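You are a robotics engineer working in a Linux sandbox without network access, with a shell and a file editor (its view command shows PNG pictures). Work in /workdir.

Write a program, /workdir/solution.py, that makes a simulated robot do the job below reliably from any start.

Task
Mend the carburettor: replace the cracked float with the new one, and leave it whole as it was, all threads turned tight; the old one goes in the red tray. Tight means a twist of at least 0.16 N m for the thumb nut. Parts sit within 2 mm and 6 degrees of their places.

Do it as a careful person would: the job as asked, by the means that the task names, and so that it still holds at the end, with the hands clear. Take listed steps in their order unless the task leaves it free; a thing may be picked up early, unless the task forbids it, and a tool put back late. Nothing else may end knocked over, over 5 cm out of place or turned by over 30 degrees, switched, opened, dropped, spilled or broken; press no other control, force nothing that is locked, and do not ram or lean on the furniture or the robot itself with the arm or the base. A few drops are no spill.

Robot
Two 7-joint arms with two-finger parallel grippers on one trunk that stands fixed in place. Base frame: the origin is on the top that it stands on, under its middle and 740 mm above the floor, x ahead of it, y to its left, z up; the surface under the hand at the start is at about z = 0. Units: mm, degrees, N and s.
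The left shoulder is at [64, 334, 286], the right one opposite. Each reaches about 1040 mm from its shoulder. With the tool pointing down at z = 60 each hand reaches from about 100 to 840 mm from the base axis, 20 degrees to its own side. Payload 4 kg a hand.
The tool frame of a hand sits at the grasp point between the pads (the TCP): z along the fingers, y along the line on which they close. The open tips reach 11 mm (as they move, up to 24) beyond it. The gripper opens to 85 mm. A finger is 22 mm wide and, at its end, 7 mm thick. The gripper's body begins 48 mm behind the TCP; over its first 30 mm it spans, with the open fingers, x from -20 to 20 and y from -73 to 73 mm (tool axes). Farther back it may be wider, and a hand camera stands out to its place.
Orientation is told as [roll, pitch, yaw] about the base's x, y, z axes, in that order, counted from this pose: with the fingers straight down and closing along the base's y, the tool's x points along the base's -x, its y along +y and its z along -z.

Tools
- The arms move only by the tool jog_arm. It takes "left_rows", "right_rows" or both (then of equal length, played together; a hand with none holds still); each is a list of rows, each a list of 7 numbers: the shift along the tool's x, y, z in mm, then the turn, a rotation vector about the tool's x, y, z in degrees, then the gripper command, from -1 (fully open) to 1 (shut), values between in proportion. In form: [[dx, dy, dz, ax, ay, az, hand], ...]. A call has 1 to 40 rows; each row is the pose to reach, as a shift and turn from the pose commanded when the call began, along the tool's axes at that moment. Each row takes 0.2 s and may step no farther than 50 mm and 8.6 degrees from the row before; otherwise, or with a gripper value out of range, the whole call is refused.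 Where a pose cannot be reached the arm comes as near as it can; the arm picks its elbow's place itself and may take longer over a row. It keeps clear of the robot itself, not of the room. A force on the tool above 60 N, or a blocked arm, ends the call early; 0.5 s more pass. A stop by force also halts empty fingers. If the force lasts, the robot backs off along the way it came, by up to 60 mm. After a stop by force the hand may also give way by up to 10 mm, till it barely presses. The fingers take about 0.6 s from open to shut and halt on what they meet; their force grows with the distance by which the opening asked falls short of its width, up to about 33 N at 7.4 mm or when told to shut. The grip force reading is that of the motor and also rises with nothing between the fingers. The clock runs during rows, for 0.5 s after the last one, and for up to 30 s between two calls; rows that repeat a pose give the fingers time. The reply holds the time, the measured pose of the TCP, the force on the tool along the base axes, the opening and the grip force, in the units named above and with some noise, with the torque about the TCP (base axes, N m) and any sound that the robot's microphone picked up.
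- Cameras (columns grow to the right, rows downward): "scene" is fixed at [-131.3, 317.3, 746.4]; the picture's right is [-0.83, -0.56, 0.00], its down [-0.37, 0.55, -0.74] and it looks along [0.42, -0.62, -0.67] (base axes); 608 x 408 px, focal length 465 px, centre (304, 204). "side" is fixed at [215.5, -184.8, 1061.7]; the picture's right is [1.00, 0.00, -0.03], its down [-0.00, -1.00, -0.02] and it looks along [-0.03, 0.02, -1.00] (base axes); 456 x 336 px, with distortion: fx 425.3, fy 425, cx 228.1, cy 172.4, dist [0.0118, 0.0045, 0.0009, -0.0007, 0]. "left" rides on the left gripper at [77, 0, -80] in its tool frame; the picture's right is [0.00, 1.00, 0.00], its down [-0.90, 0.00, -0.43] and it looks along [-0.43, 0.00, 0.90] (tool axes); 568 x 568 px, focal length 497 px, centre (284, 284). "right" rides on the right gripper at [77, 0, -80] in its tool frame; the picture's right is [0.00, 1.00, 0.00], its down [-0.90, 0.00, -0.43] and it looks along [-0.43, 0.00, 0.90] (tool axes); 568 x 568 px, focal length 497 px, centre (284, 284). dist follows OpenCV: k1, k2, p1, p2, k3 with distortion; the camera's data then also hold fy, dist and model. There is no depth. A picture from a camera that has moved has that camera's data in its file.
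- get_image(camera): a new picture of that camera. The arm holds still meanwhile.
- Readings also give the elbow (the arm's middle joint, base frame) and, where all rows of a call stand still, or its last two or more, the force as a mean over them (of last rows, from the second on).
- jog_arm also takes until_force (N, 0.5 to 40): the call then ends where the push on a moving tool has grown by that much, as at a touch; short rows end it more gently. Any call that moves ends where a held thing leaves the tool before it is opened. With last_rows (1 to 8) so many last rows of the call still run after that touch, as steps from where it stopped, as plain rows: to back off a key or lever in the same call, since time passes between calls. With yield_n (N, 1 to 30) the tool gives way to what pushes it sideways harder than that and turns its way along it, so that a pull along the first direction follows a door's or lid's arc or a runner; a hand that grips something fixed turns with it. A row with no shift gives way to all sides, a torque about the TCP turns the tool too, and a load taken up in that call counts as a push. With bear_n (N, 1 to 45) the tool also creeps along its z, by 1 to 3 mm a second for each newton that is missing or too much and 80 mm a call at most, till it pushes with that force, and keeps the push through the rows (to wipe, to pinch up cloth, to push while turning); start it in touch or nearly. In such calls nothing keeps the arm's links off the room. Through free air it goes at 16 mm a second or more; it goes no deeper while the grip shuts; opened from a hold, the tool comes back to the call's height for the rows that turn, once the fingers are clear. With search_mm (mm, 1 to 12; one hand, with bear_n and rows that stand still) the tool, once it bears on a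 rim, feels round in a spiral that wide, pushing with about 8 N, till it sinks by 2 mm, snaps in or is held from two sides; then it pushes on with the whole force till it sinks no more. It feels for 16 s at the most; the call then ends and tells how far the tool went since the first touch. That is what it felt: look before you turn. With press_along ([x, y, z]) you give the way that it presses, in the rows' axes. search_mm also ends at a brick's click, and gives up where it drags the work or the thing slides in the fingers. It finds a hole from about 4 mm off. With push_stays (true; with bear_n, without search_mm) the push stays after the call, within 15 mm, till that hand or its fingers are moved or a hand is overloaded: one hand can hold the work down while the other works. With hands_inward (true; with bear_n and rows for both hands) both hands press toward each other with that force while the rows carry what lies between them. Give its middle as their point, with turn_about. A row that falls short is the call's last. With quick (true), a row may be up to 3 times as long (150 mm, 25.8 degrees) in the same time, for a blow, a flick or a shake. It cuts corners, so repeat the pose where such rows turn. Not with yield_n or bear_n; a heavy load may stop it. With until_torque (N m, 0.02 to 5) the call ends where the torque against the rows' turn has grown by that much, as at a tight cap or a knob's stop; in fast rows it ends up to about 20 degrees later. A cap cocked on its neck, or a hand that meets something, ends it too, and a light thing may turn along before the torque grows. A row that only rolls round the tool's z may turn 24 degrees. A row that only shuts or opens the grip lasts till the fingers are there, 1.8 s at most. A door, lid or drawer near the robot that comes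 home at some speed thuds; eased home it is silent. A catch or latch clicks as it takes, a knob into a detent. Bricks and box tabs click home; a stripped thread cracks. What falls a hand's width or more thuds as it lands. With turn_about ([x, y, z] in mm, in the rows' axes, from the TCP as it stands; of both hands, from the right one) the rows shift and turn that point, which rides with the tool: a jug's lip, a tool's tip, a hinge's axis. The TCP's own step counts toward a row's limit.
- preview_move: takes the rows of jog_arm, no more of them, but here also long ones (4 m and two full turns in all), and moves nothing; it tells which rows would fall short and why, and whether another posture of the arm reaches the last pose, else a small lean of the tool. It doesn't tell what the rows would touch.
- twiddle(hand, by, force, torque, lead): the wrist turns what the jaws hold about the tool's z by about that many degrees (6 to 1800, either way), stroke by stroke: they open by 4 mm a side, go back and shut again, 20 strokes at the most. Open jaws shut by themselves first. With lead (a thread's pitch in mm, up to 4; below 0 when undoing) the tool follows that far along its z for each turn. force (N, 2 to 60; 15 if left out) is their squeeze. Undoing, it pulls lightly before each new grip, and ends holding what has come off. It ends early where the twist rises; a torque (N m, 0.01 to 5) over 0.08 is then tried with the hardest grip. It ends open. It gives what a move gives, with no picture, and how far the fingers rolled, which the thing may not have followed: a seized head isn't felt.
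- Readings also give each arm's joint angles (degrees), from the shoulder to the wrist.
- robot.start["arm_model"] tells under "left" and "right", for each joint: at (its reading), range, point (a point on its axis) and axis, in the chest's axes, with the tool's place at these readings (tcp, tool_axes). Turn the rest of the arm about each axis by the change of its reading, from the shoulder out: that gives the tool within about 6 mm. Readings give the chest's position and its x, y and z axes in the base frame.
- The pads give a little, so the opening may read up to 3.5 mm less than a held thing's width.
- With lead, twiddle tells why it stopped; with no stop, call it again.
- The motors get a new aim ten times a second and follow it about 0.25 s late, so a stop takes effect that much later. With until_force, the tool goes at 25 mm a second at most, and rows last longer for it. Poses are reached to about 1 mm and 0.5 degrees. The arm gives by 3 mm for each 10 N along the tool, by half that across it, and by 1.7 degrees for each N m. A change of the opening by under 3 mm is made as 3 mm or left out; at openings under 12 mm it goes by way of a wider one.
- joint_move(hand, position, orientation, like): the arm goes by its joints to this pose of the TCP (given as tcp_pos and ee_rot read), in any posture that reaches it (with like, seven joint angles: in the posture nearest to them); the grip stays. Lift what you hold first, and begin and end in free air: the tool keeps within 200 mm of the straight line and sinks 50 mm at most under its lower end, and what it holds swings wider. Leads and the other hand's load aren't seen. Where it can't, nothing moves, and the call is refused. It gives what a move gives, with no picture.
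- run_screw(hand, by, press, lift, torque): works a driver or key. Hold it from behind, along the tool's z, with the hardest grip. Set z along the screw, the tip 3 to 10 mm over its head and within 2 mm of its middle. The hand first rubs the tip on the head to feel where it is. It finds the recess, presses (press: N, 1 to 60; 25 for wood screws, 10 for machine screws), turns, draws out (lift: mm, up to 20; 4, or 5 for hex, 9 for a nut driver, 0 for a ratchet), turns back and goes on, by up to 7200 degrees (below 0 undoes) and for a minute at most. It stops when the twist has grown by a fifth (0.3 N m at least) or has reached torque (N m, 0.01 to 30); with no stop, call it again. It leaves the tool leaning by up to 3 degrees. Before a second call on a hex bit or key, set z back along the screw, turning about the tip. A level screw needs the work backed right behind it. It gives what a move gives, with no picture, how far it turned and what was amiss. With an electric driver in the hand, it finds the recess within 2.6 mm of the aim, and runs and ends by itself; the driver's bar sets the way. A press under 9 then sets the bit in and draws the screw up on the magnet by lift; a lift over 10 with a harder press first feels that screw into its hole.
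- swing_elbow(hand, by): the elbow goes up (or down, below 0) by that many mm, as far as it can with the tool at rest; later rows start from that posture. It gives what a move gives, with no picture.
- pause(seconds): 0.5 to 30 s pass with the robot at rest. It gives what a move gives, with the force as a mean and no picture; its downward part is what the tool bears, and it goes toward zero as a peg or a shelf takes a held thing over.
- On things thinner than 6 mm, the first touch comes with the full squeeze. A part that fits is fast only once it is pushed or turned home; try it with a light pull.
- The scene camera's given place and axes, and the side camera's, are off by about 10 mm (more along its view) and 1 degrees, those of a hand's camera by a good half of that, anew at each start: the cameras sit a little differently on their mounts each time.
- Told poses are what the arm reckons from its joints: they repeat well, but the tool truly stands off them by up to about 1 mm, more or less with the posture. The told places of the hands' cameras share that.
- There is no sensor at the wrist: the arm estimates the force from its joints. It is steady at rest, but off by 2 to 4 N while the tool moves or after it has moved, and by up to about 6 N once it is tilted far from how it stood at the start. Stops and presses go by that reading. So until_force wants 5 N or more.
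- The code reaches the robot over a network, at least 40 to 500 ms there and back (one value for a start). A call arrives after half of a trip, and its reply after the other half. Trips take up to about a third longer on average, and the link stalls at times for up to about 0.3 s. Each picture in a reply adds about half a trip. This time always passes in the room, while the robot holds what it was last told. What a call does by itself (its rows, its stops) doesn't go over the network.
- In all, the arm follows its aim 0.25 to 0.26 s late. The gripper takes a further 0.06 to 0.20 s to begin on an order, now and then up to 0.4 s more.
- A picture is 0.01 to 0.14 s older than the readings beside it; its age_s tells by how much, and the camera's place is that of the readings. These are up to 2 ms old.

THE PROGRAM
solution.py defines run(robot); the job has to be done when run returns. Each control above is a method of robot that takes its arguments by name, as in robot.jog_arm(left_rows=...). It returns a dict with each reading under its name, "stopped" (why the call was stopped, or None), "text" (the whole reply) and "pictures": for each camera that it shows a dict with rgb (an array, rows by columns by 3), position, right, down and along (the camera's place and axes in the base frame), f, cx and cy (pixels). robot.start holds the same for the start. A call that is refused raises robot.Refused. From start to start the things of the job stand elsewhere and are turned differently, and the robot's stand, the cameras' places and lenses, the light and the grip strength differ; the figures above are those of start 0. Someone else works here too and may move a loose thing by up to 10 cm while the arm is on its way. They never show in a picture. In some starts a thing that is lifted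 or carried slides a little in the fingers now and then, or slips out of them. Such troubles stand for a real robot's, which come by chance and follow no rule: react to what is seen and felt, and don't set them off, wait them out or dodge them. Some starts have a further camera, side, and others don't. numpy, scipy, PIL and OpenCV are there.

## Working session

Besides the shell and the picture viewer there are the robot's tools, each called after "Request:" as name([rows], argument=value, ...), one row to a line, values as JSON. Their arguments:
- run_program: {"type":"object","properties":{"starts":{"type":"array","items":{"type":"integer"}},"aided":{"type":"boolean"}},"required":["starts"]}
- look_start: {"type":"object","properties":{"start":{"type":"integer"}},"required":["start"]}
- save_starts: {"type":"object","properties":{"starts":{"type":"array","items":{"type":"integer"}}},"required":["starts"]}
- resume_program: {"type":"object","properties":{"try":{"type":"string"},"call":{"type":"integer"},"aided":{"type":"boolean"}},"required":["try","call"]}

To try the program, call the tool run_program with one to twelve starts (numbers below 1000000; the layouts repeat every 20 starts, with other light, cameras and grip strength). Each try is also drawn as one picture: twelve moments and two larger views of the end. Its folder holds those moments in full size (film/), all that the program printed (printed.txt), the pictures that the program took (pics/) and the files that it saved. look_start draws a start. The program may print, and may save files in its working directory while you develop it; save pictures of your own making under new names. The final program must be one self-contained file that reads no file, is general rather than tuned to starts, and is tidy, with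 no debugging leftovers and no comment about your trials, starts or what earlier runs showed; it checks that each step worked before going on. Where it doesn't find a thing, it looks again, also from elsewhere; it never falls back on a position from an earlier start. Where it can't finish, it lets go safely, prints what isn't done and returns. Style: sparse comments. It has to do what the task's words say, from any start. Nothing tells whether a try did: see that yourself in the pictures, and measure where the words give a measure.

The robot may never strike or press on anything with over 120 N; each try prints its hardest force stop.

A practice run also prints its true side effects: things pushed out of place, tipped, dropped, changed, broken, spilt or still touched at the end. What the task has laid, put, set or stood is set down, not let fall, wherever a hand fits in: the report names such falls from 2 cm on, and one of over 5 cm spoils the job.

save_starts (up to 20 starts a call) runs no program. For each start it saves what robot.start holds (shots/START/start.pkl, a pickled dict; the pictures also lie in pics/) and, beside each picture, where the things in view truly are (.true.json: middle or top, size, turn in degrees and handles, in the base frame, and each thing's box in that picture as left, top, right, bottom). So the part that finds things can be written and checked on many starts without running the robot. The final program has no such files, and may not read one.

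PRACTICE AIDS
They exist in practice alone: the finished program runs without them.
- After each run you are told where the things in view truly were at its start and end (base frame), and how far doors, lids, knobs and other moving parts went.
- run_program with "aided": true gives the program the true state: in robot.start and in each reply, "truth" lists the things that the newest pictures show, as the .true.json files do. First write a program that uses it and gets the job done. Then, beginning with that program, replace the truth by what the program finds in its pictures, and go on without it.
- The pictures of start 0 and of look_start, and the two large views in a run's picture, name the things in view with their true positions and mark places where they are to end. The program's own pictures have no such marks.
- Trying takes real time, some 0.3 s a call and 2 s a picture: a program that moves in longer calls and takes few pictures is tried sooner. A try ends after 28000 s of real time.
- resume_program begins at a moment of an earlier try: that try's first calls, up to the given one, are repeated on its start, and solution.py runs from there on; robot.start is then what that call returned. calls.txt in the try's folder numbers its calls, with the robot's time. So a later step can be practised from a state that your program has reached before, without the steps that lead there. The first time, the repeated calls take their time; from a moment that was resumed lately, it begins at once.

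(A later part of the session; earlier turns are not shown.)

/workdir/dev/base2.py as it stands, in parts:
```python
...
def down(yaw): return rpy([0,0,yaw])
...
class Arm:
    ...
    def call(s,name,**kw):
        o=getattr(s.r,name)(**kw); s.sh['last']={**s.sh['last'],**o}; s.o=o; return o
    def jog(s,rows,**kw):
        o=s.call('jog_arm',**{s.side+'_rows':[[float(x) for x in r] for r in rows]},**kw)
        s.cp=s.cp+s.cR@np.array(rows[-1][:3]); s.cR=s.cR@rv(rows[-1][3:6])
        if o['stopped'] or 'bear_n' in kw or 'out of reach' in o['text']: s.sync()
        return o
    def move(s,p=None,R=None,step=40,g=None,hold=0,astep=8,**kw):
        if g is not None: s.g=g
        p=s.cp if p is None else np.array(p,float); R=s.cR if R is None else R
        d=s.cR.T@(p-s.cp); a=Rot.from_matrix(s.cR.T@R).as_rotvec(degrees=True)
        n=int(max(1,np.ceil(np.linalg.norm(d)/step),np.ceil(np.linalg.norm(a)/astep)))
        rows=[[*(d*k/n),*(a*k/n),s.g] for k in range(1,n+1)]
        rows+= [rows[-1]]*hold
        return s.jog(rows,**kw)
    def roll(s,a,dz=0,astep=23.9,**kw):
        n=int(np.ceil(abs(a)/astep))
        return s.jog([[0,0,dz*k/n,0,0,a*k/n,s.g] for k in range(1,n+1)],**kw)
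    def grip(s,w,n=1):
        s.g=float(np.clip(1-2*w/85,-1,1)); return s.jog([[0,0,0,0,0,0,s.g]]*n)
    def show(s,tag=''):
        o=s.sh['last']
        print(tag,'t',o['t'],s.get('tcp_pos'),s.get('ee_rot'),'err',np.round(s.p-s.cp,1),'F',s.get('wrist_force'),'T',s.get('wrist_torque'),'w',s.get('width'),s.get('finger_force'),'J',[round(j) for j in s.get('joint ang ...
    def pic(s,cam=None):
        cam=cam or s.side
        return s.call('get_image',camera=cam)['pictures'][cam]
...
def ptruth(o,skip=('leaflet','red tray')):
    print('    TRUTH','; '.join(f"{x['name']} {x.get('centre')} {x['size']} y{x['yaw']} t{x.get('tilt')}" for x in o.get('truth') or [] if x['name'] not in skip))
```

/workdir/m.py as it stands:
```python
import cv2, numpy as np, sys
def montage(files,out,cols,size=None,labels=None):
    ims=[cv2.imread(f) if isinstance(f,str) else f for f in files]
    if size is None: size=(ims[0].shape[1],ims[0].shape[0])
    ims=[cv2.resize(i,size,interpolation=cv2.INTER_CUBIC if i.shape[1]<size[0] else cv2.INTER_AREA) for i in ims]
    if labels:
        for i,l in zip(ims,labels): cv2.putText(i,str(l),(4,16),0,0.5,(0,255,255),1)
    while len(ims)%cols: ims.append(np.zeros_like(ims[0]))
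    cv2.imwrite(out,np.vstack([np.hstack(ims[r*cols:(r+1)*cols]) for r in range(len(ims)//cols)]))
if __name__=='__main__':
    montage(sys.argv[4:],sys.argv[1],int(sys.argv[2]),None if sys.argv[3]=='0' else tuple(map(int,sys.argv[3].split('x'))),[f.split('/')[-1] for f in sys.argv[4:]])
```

```bash
cd /workdir; d=$(ls -d runs/* | tail -1); cut -c1-220 $d/printed.txt; ls $d/pics | wc -l;  python3 m.py pics/a.png 4 480x480 $(ls $d/pics/*_right.png | tail -n 14); wc -l $d/calls.txt
```

```text
[ 320.5 -150.4  154.5]
 t 283.4 [319.7, -150.5, 128.1] [-0.1, -0.1, 90.1] err [-0.3 -0.5 -0.4] F [1.8, 1.6, 0.9] T [-0.05, 0.08, 0.17] w 38.4 0.0 J [21, 18, -17, 125, 8, 38, -133] | 
ring t 284.6 [319.6, -150.5, 128.4] [-0.2, -0.1, 90.1] err [-0.4 -0.5 -0.1] F [1.9, 1.5, 1.3] T [-0.03, 0.07, 0.17] w 26.9 33.0 J [21, 18, -17, 125, 8, 38, -133] | 
up t 286.5 [319.8, -150.2, 140.2] [-0.2, -0.2, 90.0] err [-0.2 -0.2  0.2] F [-0.7, 1.1, -0.1] T [-0.15, -0.29, 0.11] w 26.9 33.4 J [21, 17, -17, 124, 8, 40, -132] | 
    TRUTH new float [249.0, 70.0, 9.0] [44.0, 44.0, 18.0] y170.0 t0; baffle ring [319.0, -150.0, 151.0] [27.0, 27.0, 9.0] y-97.0 t0; float chamber cover [302.0, -20.0, 20.0] [92.0, 56.0, 40.0] y-90.0 t0; thumb nut [200.0
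down t 293.9 [370.4, -259.9, 23.7] [0.1, -0.2, 90.0] err [0. 0. 0.] F [0.3, 2.7, 2.1] T [-0.26, -0.16, 0.35] w 26.9 32.6 J [8, 34, -6, 130, 11, 16, -113] | stopped in row 8 (right hand): the force on the tool changed by 
    TRUTH new float [249.0, 70.0, 9.0] [44.0, 44.0, 18.0] y170.0 t0; baffle ring [371.0, -260.0, 5.0] [27.0, 27.0, 9.0] y-97.0 t0; float chamber cover [302.0, -20.0, 20.0] [92.0, 56.0, 40.0] y-90.0 t0; thumb nut [200.0, 
 t 300.1 [319.3, -149.5, 109.5] [0.1, -0.1, 90.1] err [-0.7  0.5 -0.5] F [0.7, 2.1, 0.4] T [-0.26, 0.05, 0.14] w 57.5 0.1 J [22, 21, -15, 126, 10, 34, -134] | 
float t 301.9 [319.3, -149.5, 109.8] [0.0, -0.2, 90.1] err [-0.7  0.5 -0.2] F [0.7, 2.2, 0.6] T [-0.29, 0.04, 0.14] w 44.1 32.3 J [22, 21, -15, 126, 10, 34, -134] | 
up t 305.3 [319.0, -150.2, 149.8] [0.0, -0.1, 90.1] err [-1.  -0.2 -0.2] F [0.2, 0.3, 0.6] T [0.1, -0.24, 0.09] w 44.1 32.7 J [21, 16, -17, 123, 6, 42, -131] | 
    TRUTH new float [249.0, 70.0, 9.0] [44.0, 44.0, 18.0] y170.0 t0; baffle ring [371.0, -260.0, 5.0] [27.0, 27.0, 9.0] y-97.0 t0; float chamber cover [302.0, -20.0, 20.0] [92.0, 56.0, 40.0] y-90.0 t0; thumb nut [200.0, 
down t 312.5 [379.5, -359.9, 25.9] [0.1, 0.1, 130.0] err [0. 0. 0.] F [-0.3, 2.0, 0.5] T [-0.27, -0.21, 0.03] w 44.1 32.8 J [-24, 36, -25, 129, 42, 22, -87] | stopped in row 10 (right hand): the force on the tool changed
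    TRUTH new float [249.0, 70.0, 9.0] [44.0, 44.0, 18.0] y170.0 t0; baffle ring [371.0, -260.0, 5.0] [27.0, 27.0, 9.0] y-97.0 t0; float chamber cover [302.0, -20.0, 20.0] [92.0, 56.0, 40.0] y-90.0 t0; thumb nut [200.0, 
 t 325.7 [309.4, -149.7, 151.1] [-0.2, -30.1, 179.9] err [-0.6  0.3  1.1] F [1.1, 1.9, 0.5] T [-0.21, -0.16, 0.15] w 84.8 0.1 J [1, 37, -34, 103, 3, 71, -36] | 
30
182 runs/007_start0/calls.txt
```

View /workdir/pics/a.png

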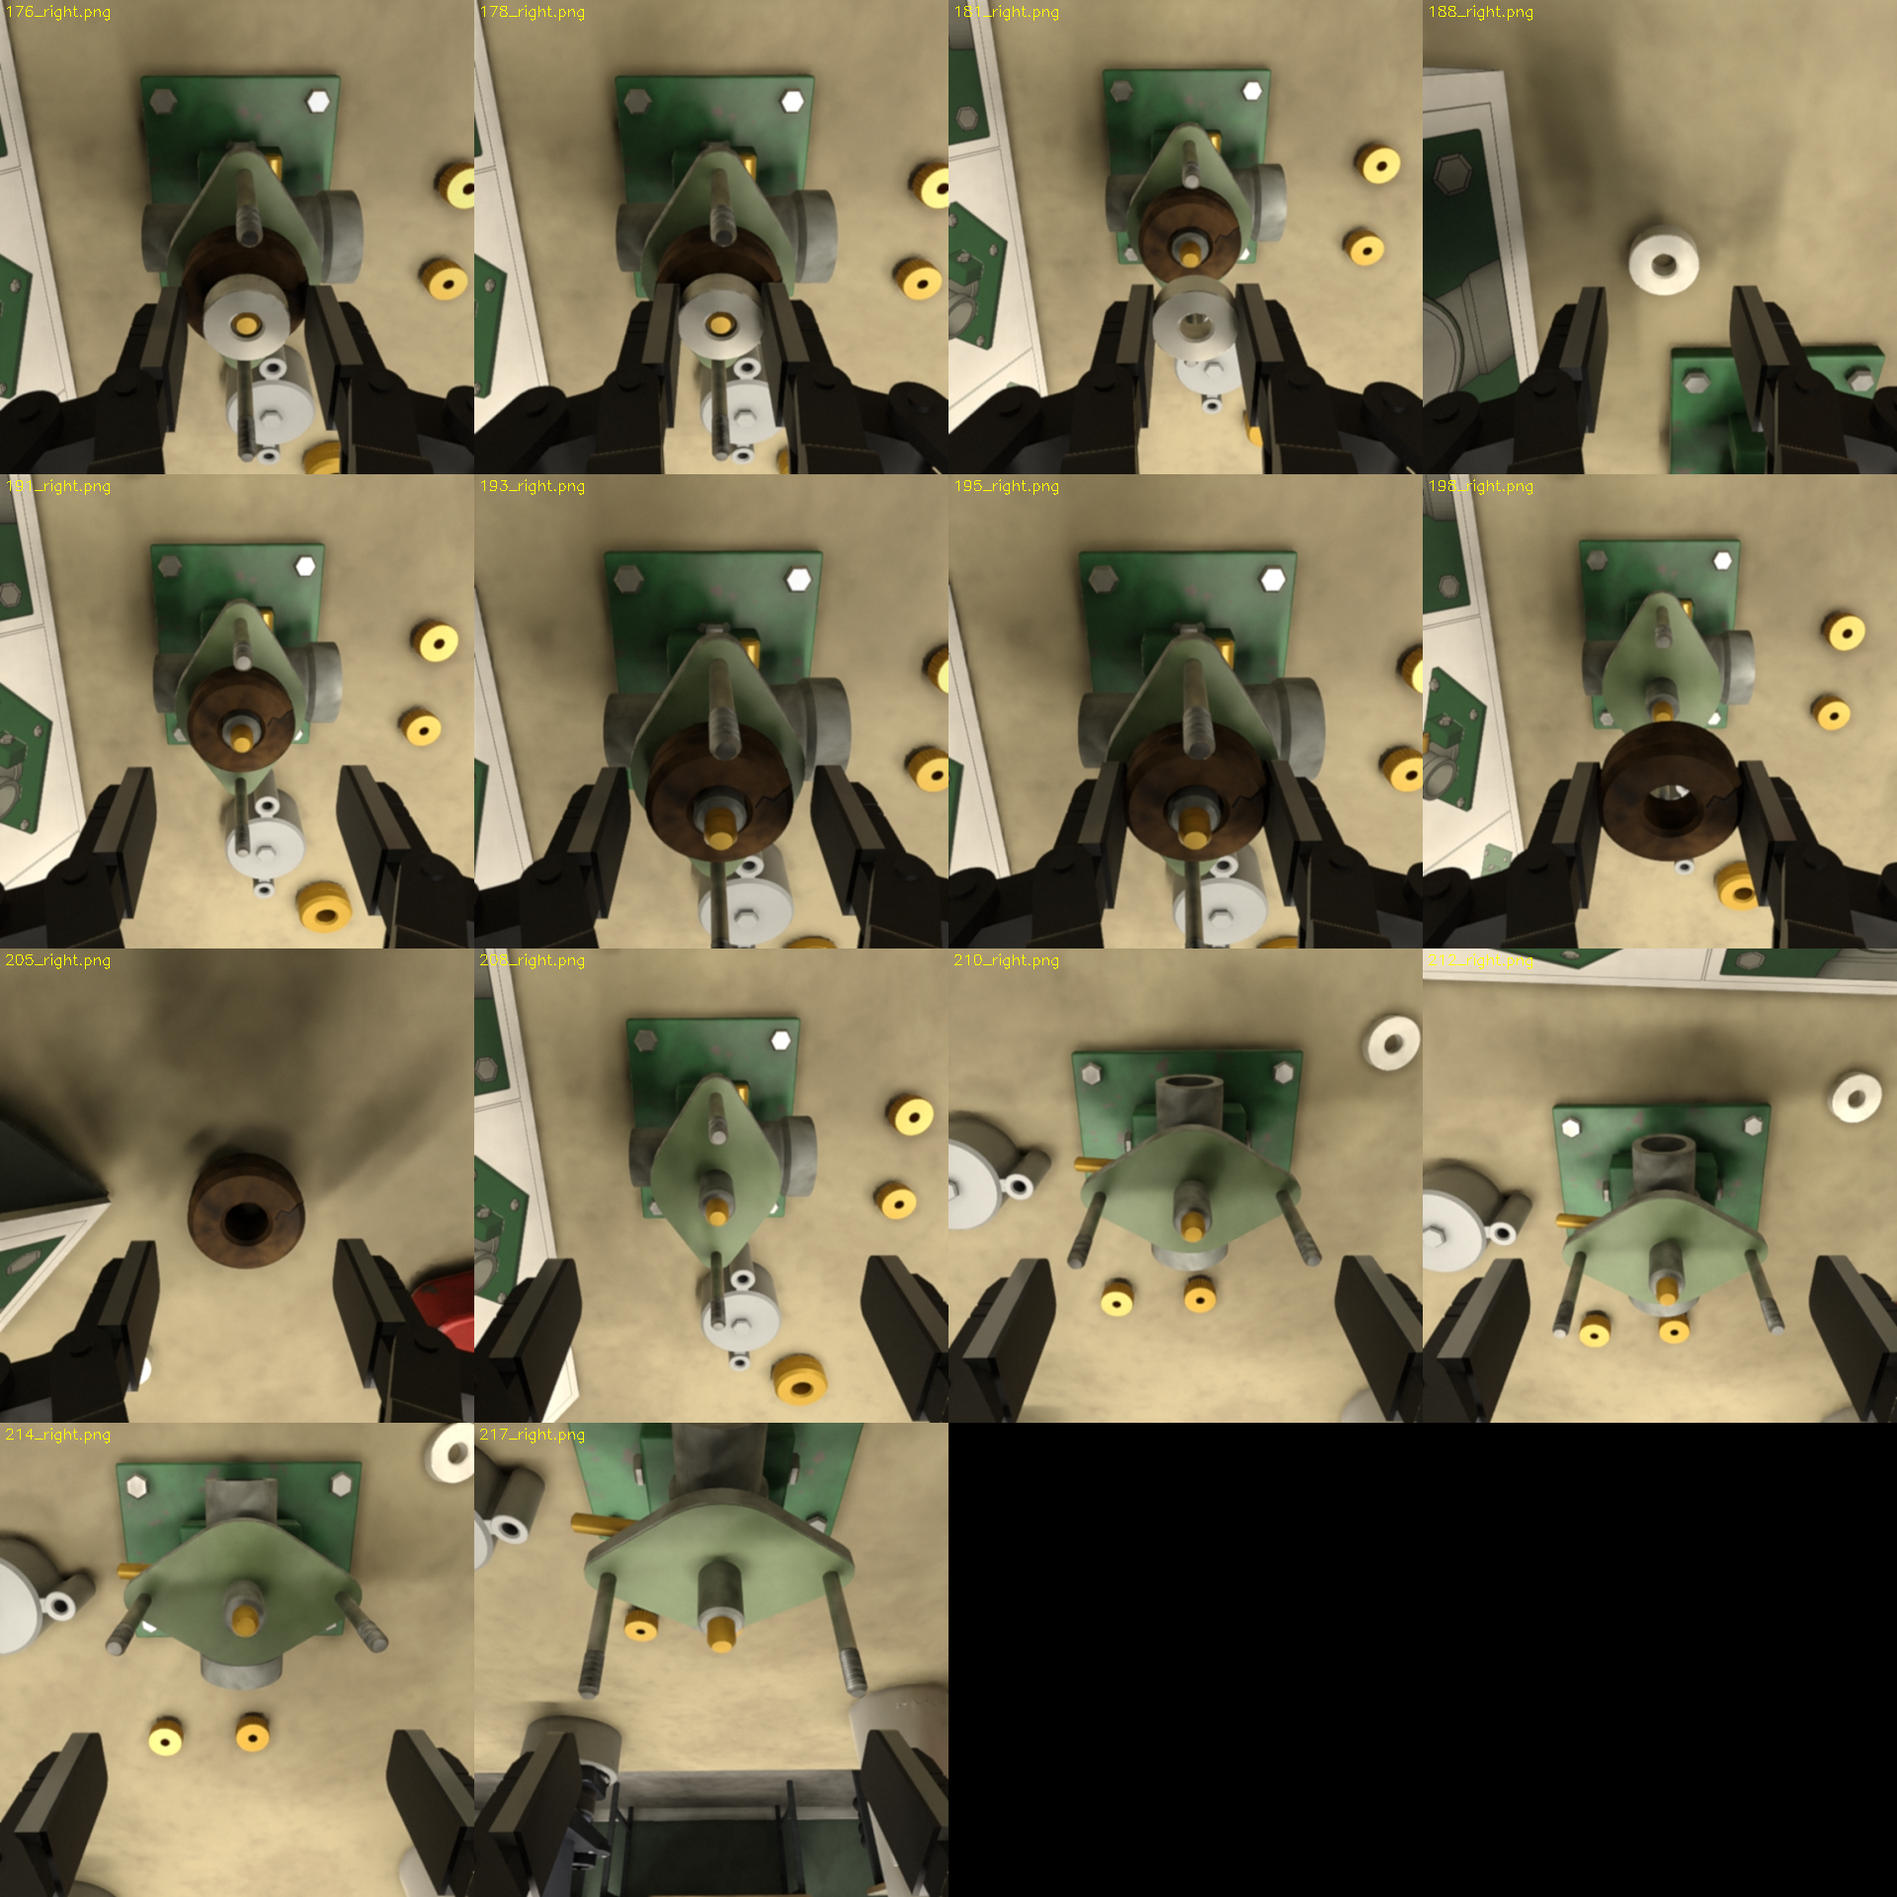

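```bash
cd /workdir; cat > dev/e5.py <<'E'
def pick(A,xy,z,w,yaw):
    A.move([*A.cp[:2],190]); A.move([*xy,190],down(yaw),g=1-2*w/85); A.move([*xy,z+30]); A.move([*xy,z],step=15); A.grip(0); A.show('picked'); A.pic()
    A.move([*xy,190])
def tests(A,xy,ztop,zend,offs,name):
    for dx,dy in offs:
        A.move([xy[0]+dx,xy[1]+dy,ztop]); 
        A.move([xy[0]+dx,xy[1]+dy,zend],step=2,until_force=8,); A.show(f'{name} off {dx},{dy}')
        A.move([*A.cp[:2],ztop],step=10)
def run(robot):
    sh={'last':robot.start}
    A=Arm(robot,'right',sh); A.o=sh['last']
    offs=[(1,0),(2,0),(3,0),(0,1),(0,2),(0,3),(0,0)]
    pick(A,(249,70),26,60,90)
    A.move([320,-150,190]); tests(A,(320,-150),146,107,offs,'float')
    A.move([320,-150,107],step=2,until_force=6); A.show(); A.grip(56); A.move([320,-150,160]); A.pic(); ptruth(sh['last'])
    pick(A,(371,-260),24.5,40,90)
    A.move([320,-150,190]); tests(A,(320,-150),143,127,offs,'ring')
    A.move([320,-150,127],step=2,until_force=6); A.show(); A.grip(40); A.move([320,-150,160]); A.pic(); ptruth(sh['last'])
    pick(A,(302,-20),38,75,90)
    A.move([320,-150,190]); A.pic(); tests(A,(320,-150),172,119,offs,'cover')
    A.move([320,-150,119],step=2,until_force=8); A.show(); A.grip(75); A.move([320,-150,170]); A.pic(); ptruth(sh['last'])
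    pick(A,(200,-100),26.5,34,180)
    A.move([320,-112,190]); A.pic(); tests(A,(320,-112),160,148,offs,'nut')
    A.pic(); ptruth(sh['last'])
E
cat dev/base2.py dev/e5.py > solution.py; tail -2 runs/007_start0/calls.txt
```

```text
181 325.8 s get_image
182 327.2 s jog_arm
```

Request:
resume_program(try="runs/007_start0", call=182, aided=true)

```text
start 0: the program ran to its end; ended at 514 s after 131 calls; force stops 0; side effects: ca nut0 is still touched; picture: runs/008_start0/film.png
truly, at the start (base frame, mm): new float middle [249.0, 70.0, 9.0], turned 170.0 degrees; float chamber cover middle [320.0, -150.0, 104.0], turned -90.0 degrees; thumb nut middle [320.0, -112.0, 127.0], turned -90.0 degrees; thumb nut middle [320.0, -188.0, 127.0], turned -90.0 degrees; red tray top [216.0, -403.0, 4.0], turned -123.0 degrees; leaflet middle [526.0, -123.0, 133.0], turned -92.0 degrees; red tray middle [216.0, -403.0, 14.0], turned -123.0 degrees
truly, at the end (base frame, mm): new float middle [320.0, -150.0, 93.0], turned 170.0 degrees; float chamber cover middle [321.0, -149.0, 104.0], turned -90.0 degrees; thumb nut middle [319.0, -113.0, 141.0], turned -77.0 degrees; thumb nut middle [203.0, -158.0, 7.0], turned -79.0 degrees; cracked float middle [380.0, -360.0, 9.0], turned -50.0 degrees; red tray top [216.0, -403.0, 4.0], turned -123.0 degrees; leaflet middle [526.0, -123.0, 133.0], turned -92.0 degrees; red tray middle [216.0, -403.0, 14.0], turned -123.0 degrees
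ped in row 6 (right hand): the force on the tool changed by as much as was asked; the commanded pose now lies on the row's line, as far along as the tool got
nut off 2,0 t 497.2 [322.2, -112.1, 155.9] [0.1, 0.1, 179.9] err [0. 0. 0.] F [1.1, 2.1, 0.6] T [-0.36, -0.01, 0.24] w 22.9 32.5 J [38, 17, -2, 119, 1, 45, -41] | stopped in row 5 (right hand): the force on the tool changed by as much as was asked; the commanded pose now lies on the row's line, as far along as the tool got
nut off 3,0 t 500.3 [322.8, -111.7, 156.0] [0.1, 0.1, 179.9] err [0. 0. 0.] F [0.2, 1.9, 0.9] T [-0.02, -0.1, 0.13] w 22.9 33.4 J [38, 17, -2, 119, 1, 45, -41] | stopped in row 5 (right hand): the force on the tool changed by as much as was asked; the commanded pose now lies on the row's line, as far along as the tool got
nut off 0,1 t 503.7 [319.9, -111.9, 152.1] [0.1, 0.1, 179.9] err [0. 0. 0.] F [1.7, 2.1, 1.9] T [-0.32, 0.08, 0.26] w 22.9 32.7 J [38, 17, -2, 119, 1, 44, -41] | stopped in row 6 (right hand): the force on the tool changed by as much as was asked; the commanded pose now lies on the row's line, as far along as the tool got
nut off 0,2 t 506.7 [320.1, -109.4, 156.1] [0.1, 0.1, 179.9] err [0. 0. 0.] F [-0.5, 1.1, 0.3] T [-0.17, 0.02, 0.15] w 22.9 33.0 J [38, 17, -3, 119, 1, 45, -42] | stopped in row 5 (right hand): the force on the tool changed by as much as was asked; the commanded pose now lies on the row's line, as far along as the tool got
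nut off 0,3 t 509.8 [320.1, -109.1, 156.1] [0.1, 0.1, 179.9] err [0. 0. 0.] F [0.1, 0.8, 1.4] T [-0.08, 0.05, 0.28] w 22.9 33.1 J [38, 17, -3, 119, 1, 45, -42] | stopped in row 5 (right hand): the force on the tool changed by as much as was asked; the commanded pose now lies on the row's line, as far along as the tool got
nut off 0,0 t 513.0 [320.1, -112.1, 152.4] [0.1, 0.1, 179.9] err [0. 0. 0.] F [1.4, 0.5, 1.4] T [0.04, 0.06, 0.21] w 22.9 32.8 J [38, 17, -3, 119, 1, 44, -41] | stopped in row 6 (right hand): the force on the tool changed by as much as was asked; the commanded pose now lies on the row's line, as far along as the tool got
    TRUTH new float [320.0, -150.0, 93.0] [44.0, 44.0, 18.0] y170.0 t0; baffle ring [320.0, -150.0, 110.0] [27.0, 27.0, 9.0] y-90.0 t0; float chamber cover [321.0, -149.0, 104.0] [92.0, 56.0, 40.0] y-90.0 t0; thumb nut [319.0, -113.0, 141.0] [23.0, 23.0, 14.0] y-77.0 t0; thumb nut [203.0, -158.0, 7.0] [23.0, 23.0, 14.0] y-79.0 t0; cracked float [380.0, -360.0, 9.0] [44.0, 44.0, 18.0] y-50.0 t0
```

```bash
cd /workdir; d=$(ls -d runs/* | tail -1); cut -c1-400 $d/printed.txt | sed 's/stopped in row.*/STOP/; s/ J \[.*\]//'; python3 m.py pics/a.png 4 480x480 $(ls $d/pics/*_right.png | tail -n 12); wc -l $d/calls.txt
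```

```text
picked t 333.7 [248.7, 69.6, 26.3] [0.0, 0.0, 90.0] err [-0.3 -0.4  0.3] F [1.6, 1.7, 1.8] T [-0.11, 0.03, 0.45] w 43.7 32.4 | 
float off 1,0 t 344.5 [320.2, -149.1, 110.3] [0.0, -0.1, 90.0] err [0. 0. 0.] F [0.9, 0.5, 1.3] T [-0.03, 0.19, 0.15] w 43.7 32.7 | STOP
float off 2,0 t 350.2 [321.9, -150.4, 129.8] [0.2, 0.0, 90.0] err [0. 0. 0.] F [-1.1, 0.9, 3.1] T [-0.02, 0.0, 0.23] w 43.7 33.0 | STOP
float off 3,0 t 354.4 [323.5, -150.3, 131.1] [0.1, 0.0, 90.0] err [0. 0. 0.] F [0.1, 0.3, 1.8] T [-0.03, -0.08, 0.29] w 43.7 32.6 | STOP
float off 0,1 t 360.9 [320.3, -149.1, 110.3] [0.0, 0.0, 90.0] err [0. 0. 0.] F [1.2, 1.0, 1.5] T [-0.06, 0.19, 0.41] w 43.7 32.5 | STOP
float off 0,2 t 367.6 [320.1, -149.1, 110.6] [0.1, 0.0, 89.9] err [0. 0. 0.] F [0.0, 0.3, 2.1] T [0.15, -0.08, 0.24] w 43.7 33.1 | STOP
float off 0,3 t 372.4 [319.9, -146.2, 131.2] [0.1, 0.0, 90.0] err [0. 0. 0.] F [1.0, 2.4, 0.5] T [-0.23, 0.05, 0.29] w 43.7 33.4 | STOP
float off 0,0 t 378.8 [320.2, -149.4, 110.1] [0.0, 0.0, 90.0] err [0. 0. 0.] F [-1.3, 1.3, 1.6] T [-0.08, -0.26, 0.28] w 43.7 32.5 | STOP
 t 384.9 [319.6, -150.4, 110.2] [0.1, 0.0, 90.0] err [0. 0. 0.] F [0.1, 1.1, 1.2] T [-0.1, -0.26, 0.12] w 43.7 33.0 | STOP
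    TRUTH new float [320.0, -150.0, 93.0] [44.0, 44.0, 18.0] y170.0 t0; baffle ring [370.0, -260.0, 5.0] [27.0, 27.0, 9.0] y-90.0 t0; float chamber cover [302.0, -20.0, 20.0] [92.0, 56.0, 40.0] y-90.0 t0; thumb nut [200.0, -100.0, 7.0] [23.0, 23.0, 14.0] y-76.0 t0; thumb nut [203.0, -158.0, 7.0] [23.0, 23.0, 14.0] y-79.0 t0; cracked float [380.0, -360.0, 9.0] [44.0, 44.0, 18.0] y-50.0 t0
picked t 392.6 [371.4, -260.3, 24.8] [-0.2, 0.1, 90.0] err [ 0.4 -0.3  0.3] F [0.6, 1.1, 1.4] T [-0.1, 0.06, 0.34] w 26.9 32.5 | 
ring off 1,0 t 400.3 [320.0, -150.3, 129.8] [-0.2, 0.1, 90.0] err [0. 0. 0.] F [-0.7, 1.4, 1.2] T [-0.18, -0.19, 0.24] w 26.9 32.5 | STOP
ring off 2,0 t 403.6 [323.5, -149.4, 138.3] [-0.2, 0.1, 90.0] err [0. 0. 0.] F [0.9, 1.2, 0.7] T [-0.03, -0.05, 0.21] w 26.9 32.2 | STOP
ring off 3,0 t 406.8 [322.6, -149.8, 138.3] [-0.2, 0.1, 90.0] err [0. 0. 0.] F [0.9, 1.4, 0.3] T [-0.24, -0.03, 0.29] w 26.9 32.7 | STOP
ring off 0,1 t 410.7 [319.9, -150.1, 129.7] [-0.2, 0.1, 90.0] err [0. 0. 0.] F [0.0, 0.2, -0.1] T [-0.05, -0.1, 0.11] w 26.9 32.4 | STOP
ring off 0,2 t 414.1 [320.2, -146.6, 138.4] [-0.2, 0.1, 90.0] err [0. 0. 0.] F [-0.2, 1.5, 0.4] T [-0.07, -0.16, 0.21] w 26.9 33.0 | STOP
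ring off 0,3 t 417.1 [320.0, -147.0, 138.0] [-0.2, 0.1, 90.0] err [0. 0. 0.] F [-0.2, 0.4, 1.3] T [-0.01, -0.03, 0.13] w 26.9 32.7 | STOP
ring off 0,0 t 421.0 [319.7, -150.1, 129.7] [-0.2, 0.1, 90.0] err [0. 0. 0.] F [0.5, -0.2, 1.5] T [0.19, -0.06, 0.05] w 26.9 32.7 | STOP
 t 424.5 [319.7, -150.2, 129.8] [-0.2, 0.1, 90.0] err [0. 0. 0.] F [-0.2, 0.5, 1.8] T [-0.1, 0.02, 0.26] w 26.9 32.9 | STOP
    TRUTH new float [320.0, -150.0, 93.0] [44.0, 44.0, 18.0] y170.0 t0; baffle ring [320.0, -150.0, 110.0] [27.0, 27.0, 9.0] y-90.0 t0; float chamber cover [302.0, -20.0, 20.0] [92.0, 56.0, 40.0] y-90.0 t0; thumb nut [200.0, -100.0, 7.0] [23.0, 23.0, 14.0] y-76.0 t0; thumb nut [203.0, -158.0, 7.0] [23.0, 23.0, 14.0] y-79.0 t0; cracked float [380.0, -360.0, 9.0] [44.0, 44.0, 18.0] y-50.0 t0
picked t 432.5 [302.3, -20.7, 37.7] [0.1, -0.1, 90.0] err [ 0.3 -0.7 -0.3] F [0.6, 0.4, 1.0] T [-0.16, 0.05, 0.26] w 55.6 32.7 | 
cover off 1,0 t 443.9 [320.8, -150.0, 121.8] [0.1, -0.1, 90.0] err [0. 0. 0.] F [0.1, 0.7, 2.3] T [-0.38, 0.13, 0.22] w 55.6 33.3 | STOP
cover off 2,0 t 448.1 [323.0, -150.1, 167.6] [0.1, -0.1, 90.0] err [0. 0. 0.] F [0.1, 0.2, 1.4] T [-0.13, -0.06, 0.15] w 55.6 32.9 | STOP
cover off 3,0 t 451.3 [322.3, -150.4, 167.0] [0.2, -0.1, 90.0] err [0. 0. 0.] F [-0.3, 0.6, -0.5] T [0.08, -0.03, 0.23] w 55.6 32.8 | STOP
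cover off 0,1 t 454.9 [320.1, -149.6, 165.1] [0.2, 0.2, 89.9] err [0. 0. 0.] F [-0.8, -1.9, 1.1] T [0.07, -0.07, 0.05] w 55.6 32.7 | STOP
cover off 0,2 t 458.8 [320.0, -147.0, 167.5] [0.1, 0.0, 90.0] err [0. 0. 0.] F [1.1, 1.8, 0.7] T [-0.08, 0.11, 0.21] w 55.6 32.4 | STOP
cover off 0,3 t 461.9 [319.8, -148.3, 166.3] [0.1, -0.1, 90.0] err [0. 0. 0.] F [-0.1, -0.2, 1.3] T [-0.07, -0.12, 0.37] w 55.6 32.7 | STOP
cover off 0,0 t 469.4 [320.5, -149.3, 121.6] [0.1, -0.1, 90.0] err [0.5 0.7 2.6] F [-0.1, -0.3, 6.0] T [-0.1, -0.03, 0.29] w 55.6 32.4 | 
 t 477.4 [320.3, -149.5, 121.5] [0.1, -0.1, 90.0] err [0. 0. 0.] F [0.3, 0.9, 0.4] T [0.02, 0.0, 0.31] w 55.6 32.6 | STOP
    TRUTH new float [320.0, -150.0, 93.0] [44.0, 44.0, 18.0] y170.0 t0; baffle ring [320.0, -150.0, 110.0] [27.0, 27.0, 9.0] y-90.0 t0; float chamber cover [321.0, -149.0, 104.0] [92.0, 56.0, 40.0] y-90.0 t0; thumb nut [200.0, -100.0, 7.0] [23.0, 23.0, 14.0] y-76.0 t0; thumb nut [203.0, -158.0, 7.0] [23.0, 23.0, 14.0] y-79.0 t0; cracked float [380.0, -360.0, 9.0] [44.0, 44.0, 18.0] y-50.0 t0
picked t 486.9 [199.8, -99.9, 26.1] [0.1, 0.1, 179.9] err [-0.2  0.1 -0.4] F [-1.1, 2.3, 1.7] T [-0.29, -0.17, 0.16] w 22.9 32.8 | 
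nut off 1,0 t 494.1 [321.8, -111.1, 156.0] [0.1, 0.1, 179.9] err [0. 0. 0.] F [0.9, 0.8, 0.8] T [-0.06, -0.05, 0.22] w 22.9 32.7 | STOP
nut off 2,0 t 497.2 [322.2, -112.1, 155.9] [0.1, 0.1, 179.9] err [0. 0. 0.] F [1.1, 2.1, 0.6] T [-0.36, -0.01, 0.24] w 22.9 32.5 | STOP
nut off 3,0 t 500.3 [322.8, -111.7, 156.0] [0.1, 0.1, 179.9] err [0. 0. 0.] F [0.2, 1.9, 0.9] T [-0.02, -0.1, 0.13] w 22.9 33.4 | STOP
nut off 0,1 t 503.7 [319.9, -111.9, 152.1] [0.1, 0.1, 179.9] err [0. 0. 0.] F [1.7, 2.1, 1.9] T [-0.32, 0.08, 0.26] w 22.9 32.7 | STOP
nut off 0,2 t 506.7 [320.1, -109.4, 156.1] [0.1, 0.1, 179.9] err [0. 0. 0.] F [-0.5, 1.1, 0.3] T [-0.17, 0.02, 0.15] w 22.9 33.0 | STOP
nut off 0,3 t 509.8 [320.1, -109.1, 156.1] [0.1, 0.1, 179.9] err [0. 0. 0.] F [0.1, 0.8, 1.4] T [-0.08, 0.05, 0.28] w 22.9 33.1 | STOP
nut off 0,0 t 513.0 [320.1, -112.1, 152.4] [0.1, 0.1, 179.9] err [0. 0. 0.] F [1.4, 0.5, 1.4] T [0.04, 0.06, 0.21] w 22.9 32.8 | STOP
    TRUTH new float [320.0, -150.0, 93.0] [44.0, 44.0, 18.0] y170.0 t0; baffle ring [320.0, -150.0, 110.0] [27.0, 27.0, 9.0] y-90.0 t0; float chamber cover [321.0, -149.0, 104.0] [92.0, 56.0, 40.0] y-90.0 t0; thumb nut [319.0, -113.0, 141.0] [23.0, 23.0, 14.0] y-77.0 t0; thumb nut [203.0, -158.0, 7.0] [23.0, 23.0, 14.0] y-79.0 t0; cracked float [380.0, -360.0, 9.0] [44.0, 44.0, 18.0] y-50.0 t0
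313 runs/008_start0/calls.txt
```

View /workdir/pics/a.png

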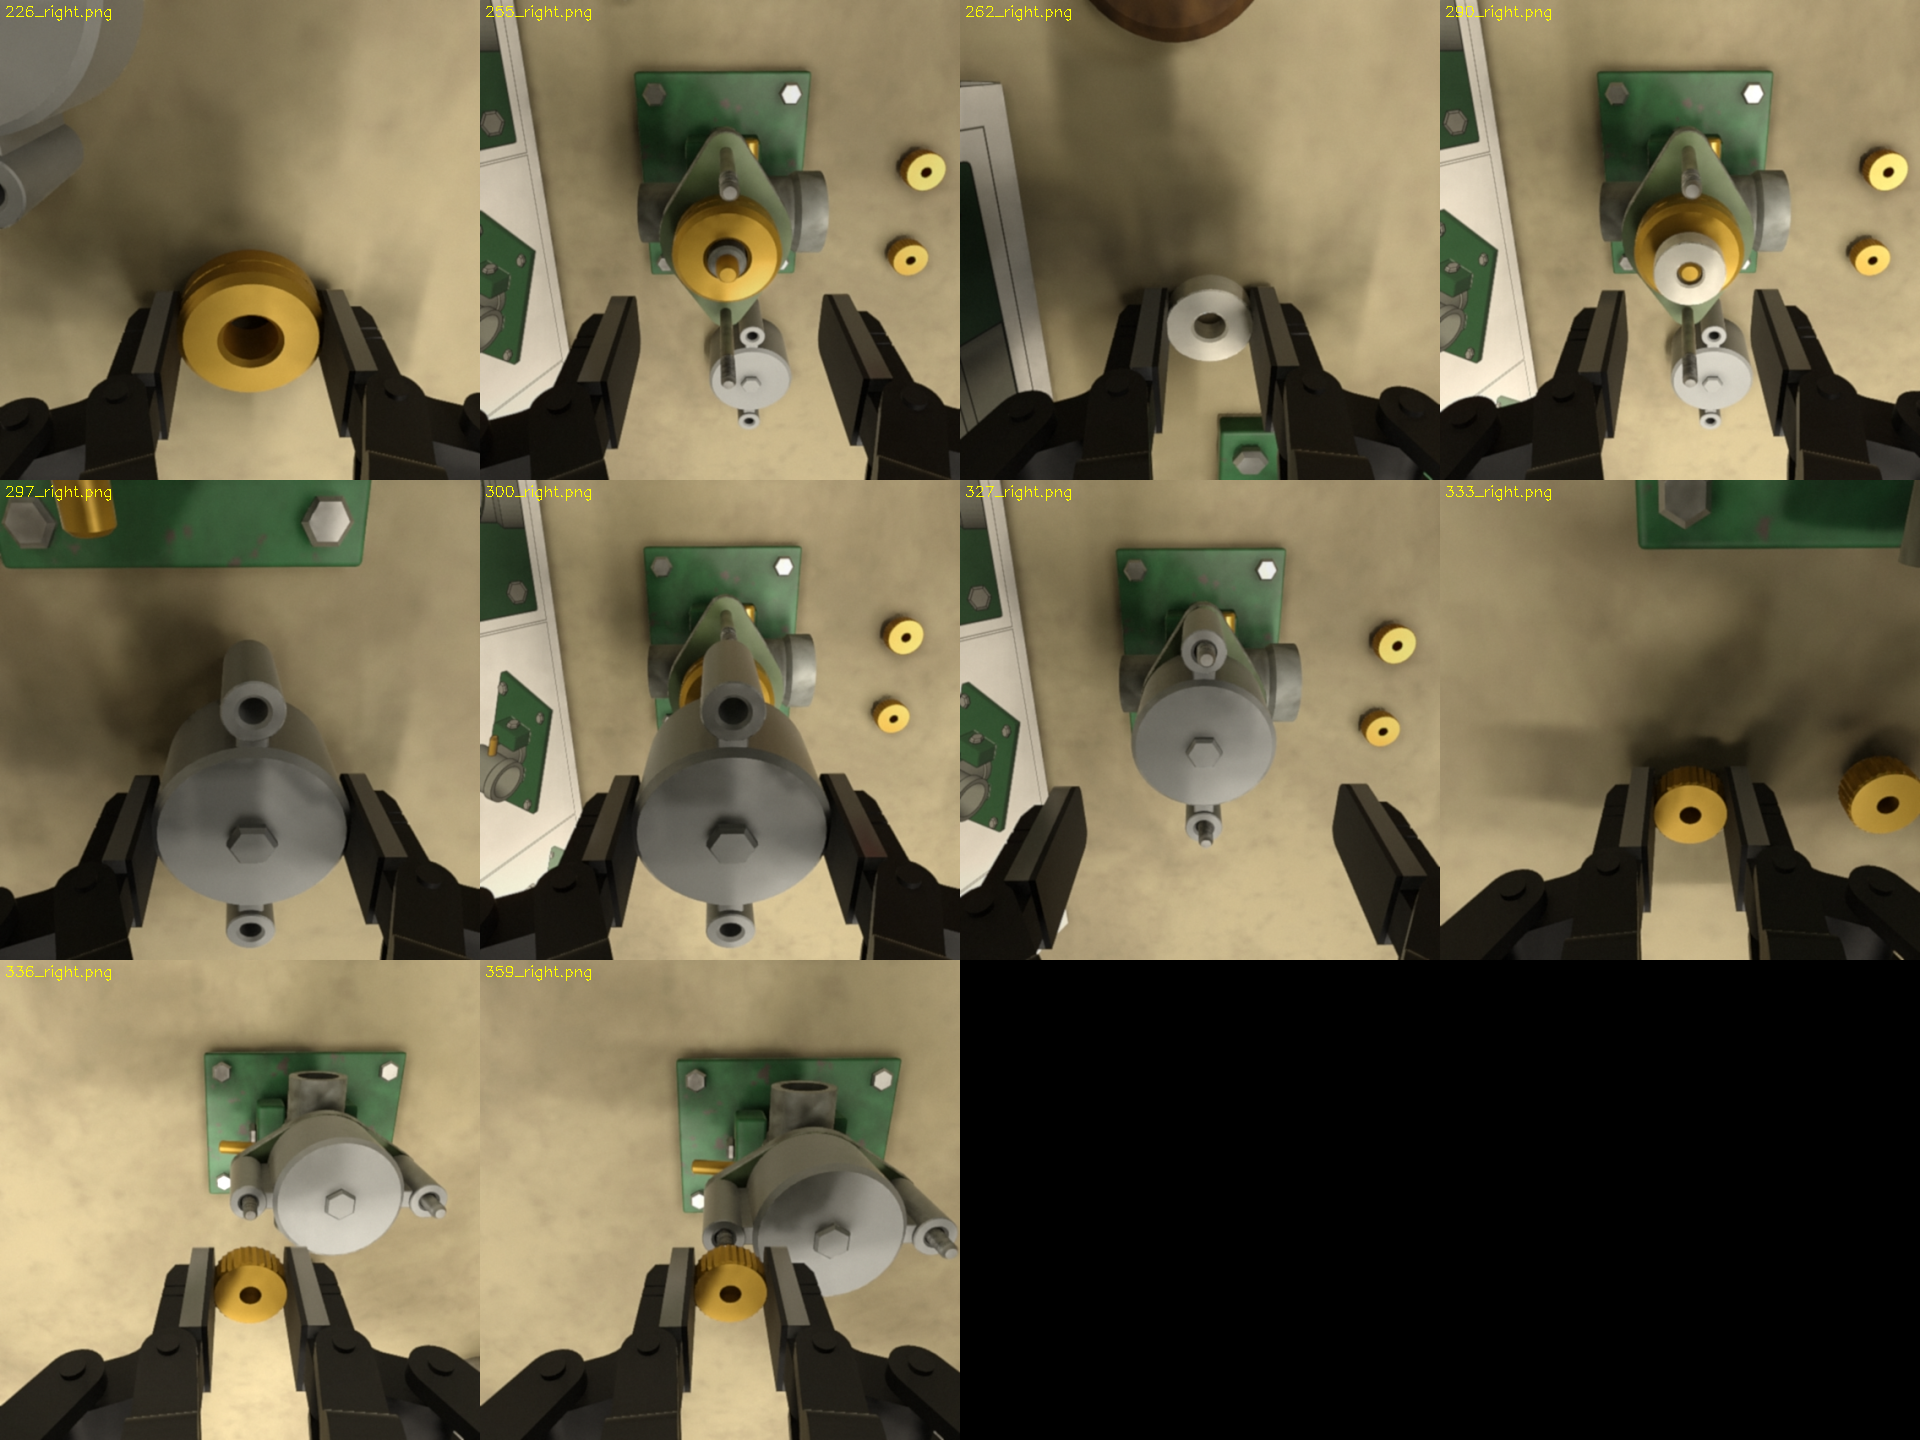

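```bash
cd /workdir; cat > dev/e6.py <<'E'
def run(robot):
    sh={'last':robot.start}
    A=Arm(robot,'right',sh); A.o=sh['last']; A.g=1
    A.move([320,-112,160],down(180)); A.roll(-140); A.show()
    A.move([320,-112,148],step=2,until_force=6); A.show('seat')
    A.jog([[0,0,0.7,0,0,0,1]]*3); A.show('press')
    A.roll(240,dz=0.67); A.show('turn'); A.pic(); ptruth(sh['last'])
    A.jog([[0,0,-2,0,0,0,1]]*3); A.show('pull')
    A.jog([[0,0,2,0,0,0,1]]*1); A.show('ret')
    for i in range(11):
        A.grip(31); A.roll(-240); A.grip(0); A.show('shut')
        o=A.roll(240,dz=0.67 if i else 0,until_torque=0.15); A.show('turn %d'%i)
        if o['stopped']: break
    A.call('pause',seconds=1); A.show('pause')
    A.pic(); ptruth(sh['last'])
    A.grip(31); A.show('open')
    A.call('pause',seconds=1); A.show('pause')
    A.grip(0);
    A.call('pause',seconds=1); A.show('pause')
    A.pic(); ptruth(sh['last'])
E
cat dev/base2.py dev/e6.py > solution.py; tail -2 runs/008_start0/calls.txt
```

```text
312 513.7 s jog_arm
313 513.8 s get_image
```

Request:
resume_program(try="runs/008_start0", call=312, aided=true)

```text
start 0: the program ran to its end; ended at 554 s after 23 calls; force stops 0; side effects: ca nut0 is still touched; picture: runs/009_start0/film.png
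truly, at the start (base frame, mm): new float middle [249.0, 70.0, 9.0], turned 170.0 degrees; float chamber cover middle [320.0, -150.0, 104.0], turned -90.0 degrees; thumb nut middle [320.0, -112.0, 127.0], turned -90.0 degrees; thumb nut middle [320.0, -188.0, 127.0], turned -90.0 degrees; red tray top [216.0, -403.0, 4.0], turned -123.0 degrees; leaflet middle [526.0, -123.0, 133.0], turned -92.0 degrees; red tray middle [216.0, -403.0, 14.0], turned -123.0 degrees
truly, at the end (base frame, mm): new float middle [320.0, -150.0, 93.0], turned 171.0 degrees; baffle ring middle [320.0, -150.0, 110.0], turned -90.0 degrees; float chamber cover middle [321.0, -149.0, 104.0], turned -90.0 degrees; thumb nut middle [320.0, -112.0, 132.0], turned -107.0 degrees; thumb nut middle [203.0, -158.0, 7.0], turned -79.0 degrees; cracked float middle [380.0, -360.0, 9.0], turned -50.0 degrees; red tray top [216.0, -403.0, 4.0], turned -123.0 degrees; leaflet middle [526.0, -123.0, 133.0], turned -92.0 degrees; red tray middle [216.0, -403.0, 14.0], turned -123.0 degrees
79.4] err [ 0.3 -0.9 -1.5] F [-0.5, -5.0, -6.6] T [-0.08, 0.11, 0.22] w 22.9 32.6 J [94, 36, 80, 121, -42, 60, -93] | 
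ret t 528.2 [319.9, -112.5, 152.8] [0.0, 0.4, 79.4] err [ 0.3 -0.9  0.4] F [-2.0, -5.6, -1.1] T [-0.1, 0.08, 0.22] w 22.9 33.1 J [94, 36, 80, 121, -42, 60, -93] | 
shut t 535.0 [319.7, -111.7, 153.2] [-0.1, -0.2, -40.3] err [ 0.1 -0.1  0.8] F [-1.7, -1.3, 1.8] T [-0.16, 0.01, 0.29] w 22.9 33.2 J [-11, 46, -83, 118, 51, 67, 45] | 
turn 0 t 539.2 [320.0, -112.1, 152.1] [-0.2, 0.2, 79.7] err [ 0.4 -0.5 -0.3] F [-1.4, -6.8, 0.6] T [-0.04, 0.26, 0.32] w 22.9 32.8 J [96, 41, 86, 121, -46, 64, -87] | 
shut t 545.7 [319.8, -111.9, 152.5] [0.0, -0.3, -40.0] err [ 0.2 -0.3  0.1] F [-0.8, -0.2, -0.1] T [-0.14, -0.06, 0.19] w 22.9 32.6 J [-11, 55, -92, 118, 58, 76, 37] | 
turn 1 t 547.2 [319.9, -111.8, 152.1] [-0.2, -0.2, -89.2] err [0. 0. 0.] F [0.3, 0.9, 0.8] T [-0.27, -0.13, 0.38] w 22.9 33.0 J [-4, 30, -61, 118, 34, 52, 16] | stopped in row 3 (right hand): the torque grew by the amount asked; the commanded pose is now the measured one
pause t 548.8 [319.9, -111.8, 152.1] [-0.3, -0.2, -89.1] err [0. 0. 0.] F [1.0, 1.8, 1.0] T [-0.27, -0.05, 0.36] w 22.9 32.8 J [-4, 30, -61, 118, 34, 52, 16] | 
    TRUTH new float [320.0, -150.0, 93.0] [44.0, 44.0, 18.0] y171.0 t0; baffle ring [320.0, -150.0, 110.0] [27.0, 27.0, 9.0] y-90.0 t0; float chamber cover [321.0, -149.0, 104.0] [92.0, 56.0, 40.0] y-90.0 t0; thumb nut [320.0, -112.0, 132.0] [23.0, 23.0, 14.0] y-107.0 t0; thumb nut [203.0, -158.0, 7.0] [23.0, 23.0, 14.0] y-79.0 t0; cracked float [380.0, -360.0, 9.0] [44.0, 44.0, 18.0] y-50.0 t0
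open t 549.8 [320.0, -111.8, 152.1] [-0.3, -0.2, -89.1] err [0.1 0.  0. ] F [1.0, 2.0, 0.9] T [-0.25, -0.07, 0.38] w 31.5 0.1 J [-4, 30, -61, 118, 34, 52, 16] | 
pause t 551.4 [319.9, -111.8, 152.1] [-0.3, -0.2, -89.1] err [0. 0. 0.] F [1.3, 2.0, 0.6] T [-0.25, -0.04, 0.38] w 31.5 0.0 J [-4, 30, -61, 118, 34, 52, 16] | 
pause t 553.9 [319.9, -111.8, 152.1] [-0.3, -0.2, -89.1] err [0. 0. 0.] F [1.0, 2.2, 1.0] T [-0.27, -0.06, 0.38] w 22.9 33.2 J [-4, 30, -61, 118, 34, 52, 16] | 
    TRUTH new float [320.0, -150.0, 93.0] [44.0, 44.0, 18.0] y171.0 t0; baffle ring [320.0, -150.0, 110.0] [27.0, 27.0, 9.0] y-90.0 t0; float chamber cover [321.0, -149.0, 104.0] [92.0, 56.0, 40.0] y-90.0 t0; thumb nut [320.0, -112.0, 132.0] [23.0, 23.0, 14.0] y-107.0 t0; thumb nut [203.0, -158.0, 7.0] [23.0, 23.0, 14.0] y-79.0 t0; cracked float [380.0, -360.0, 9.0] [44.0, 44.0, 18.0] y-50.0 t0
```

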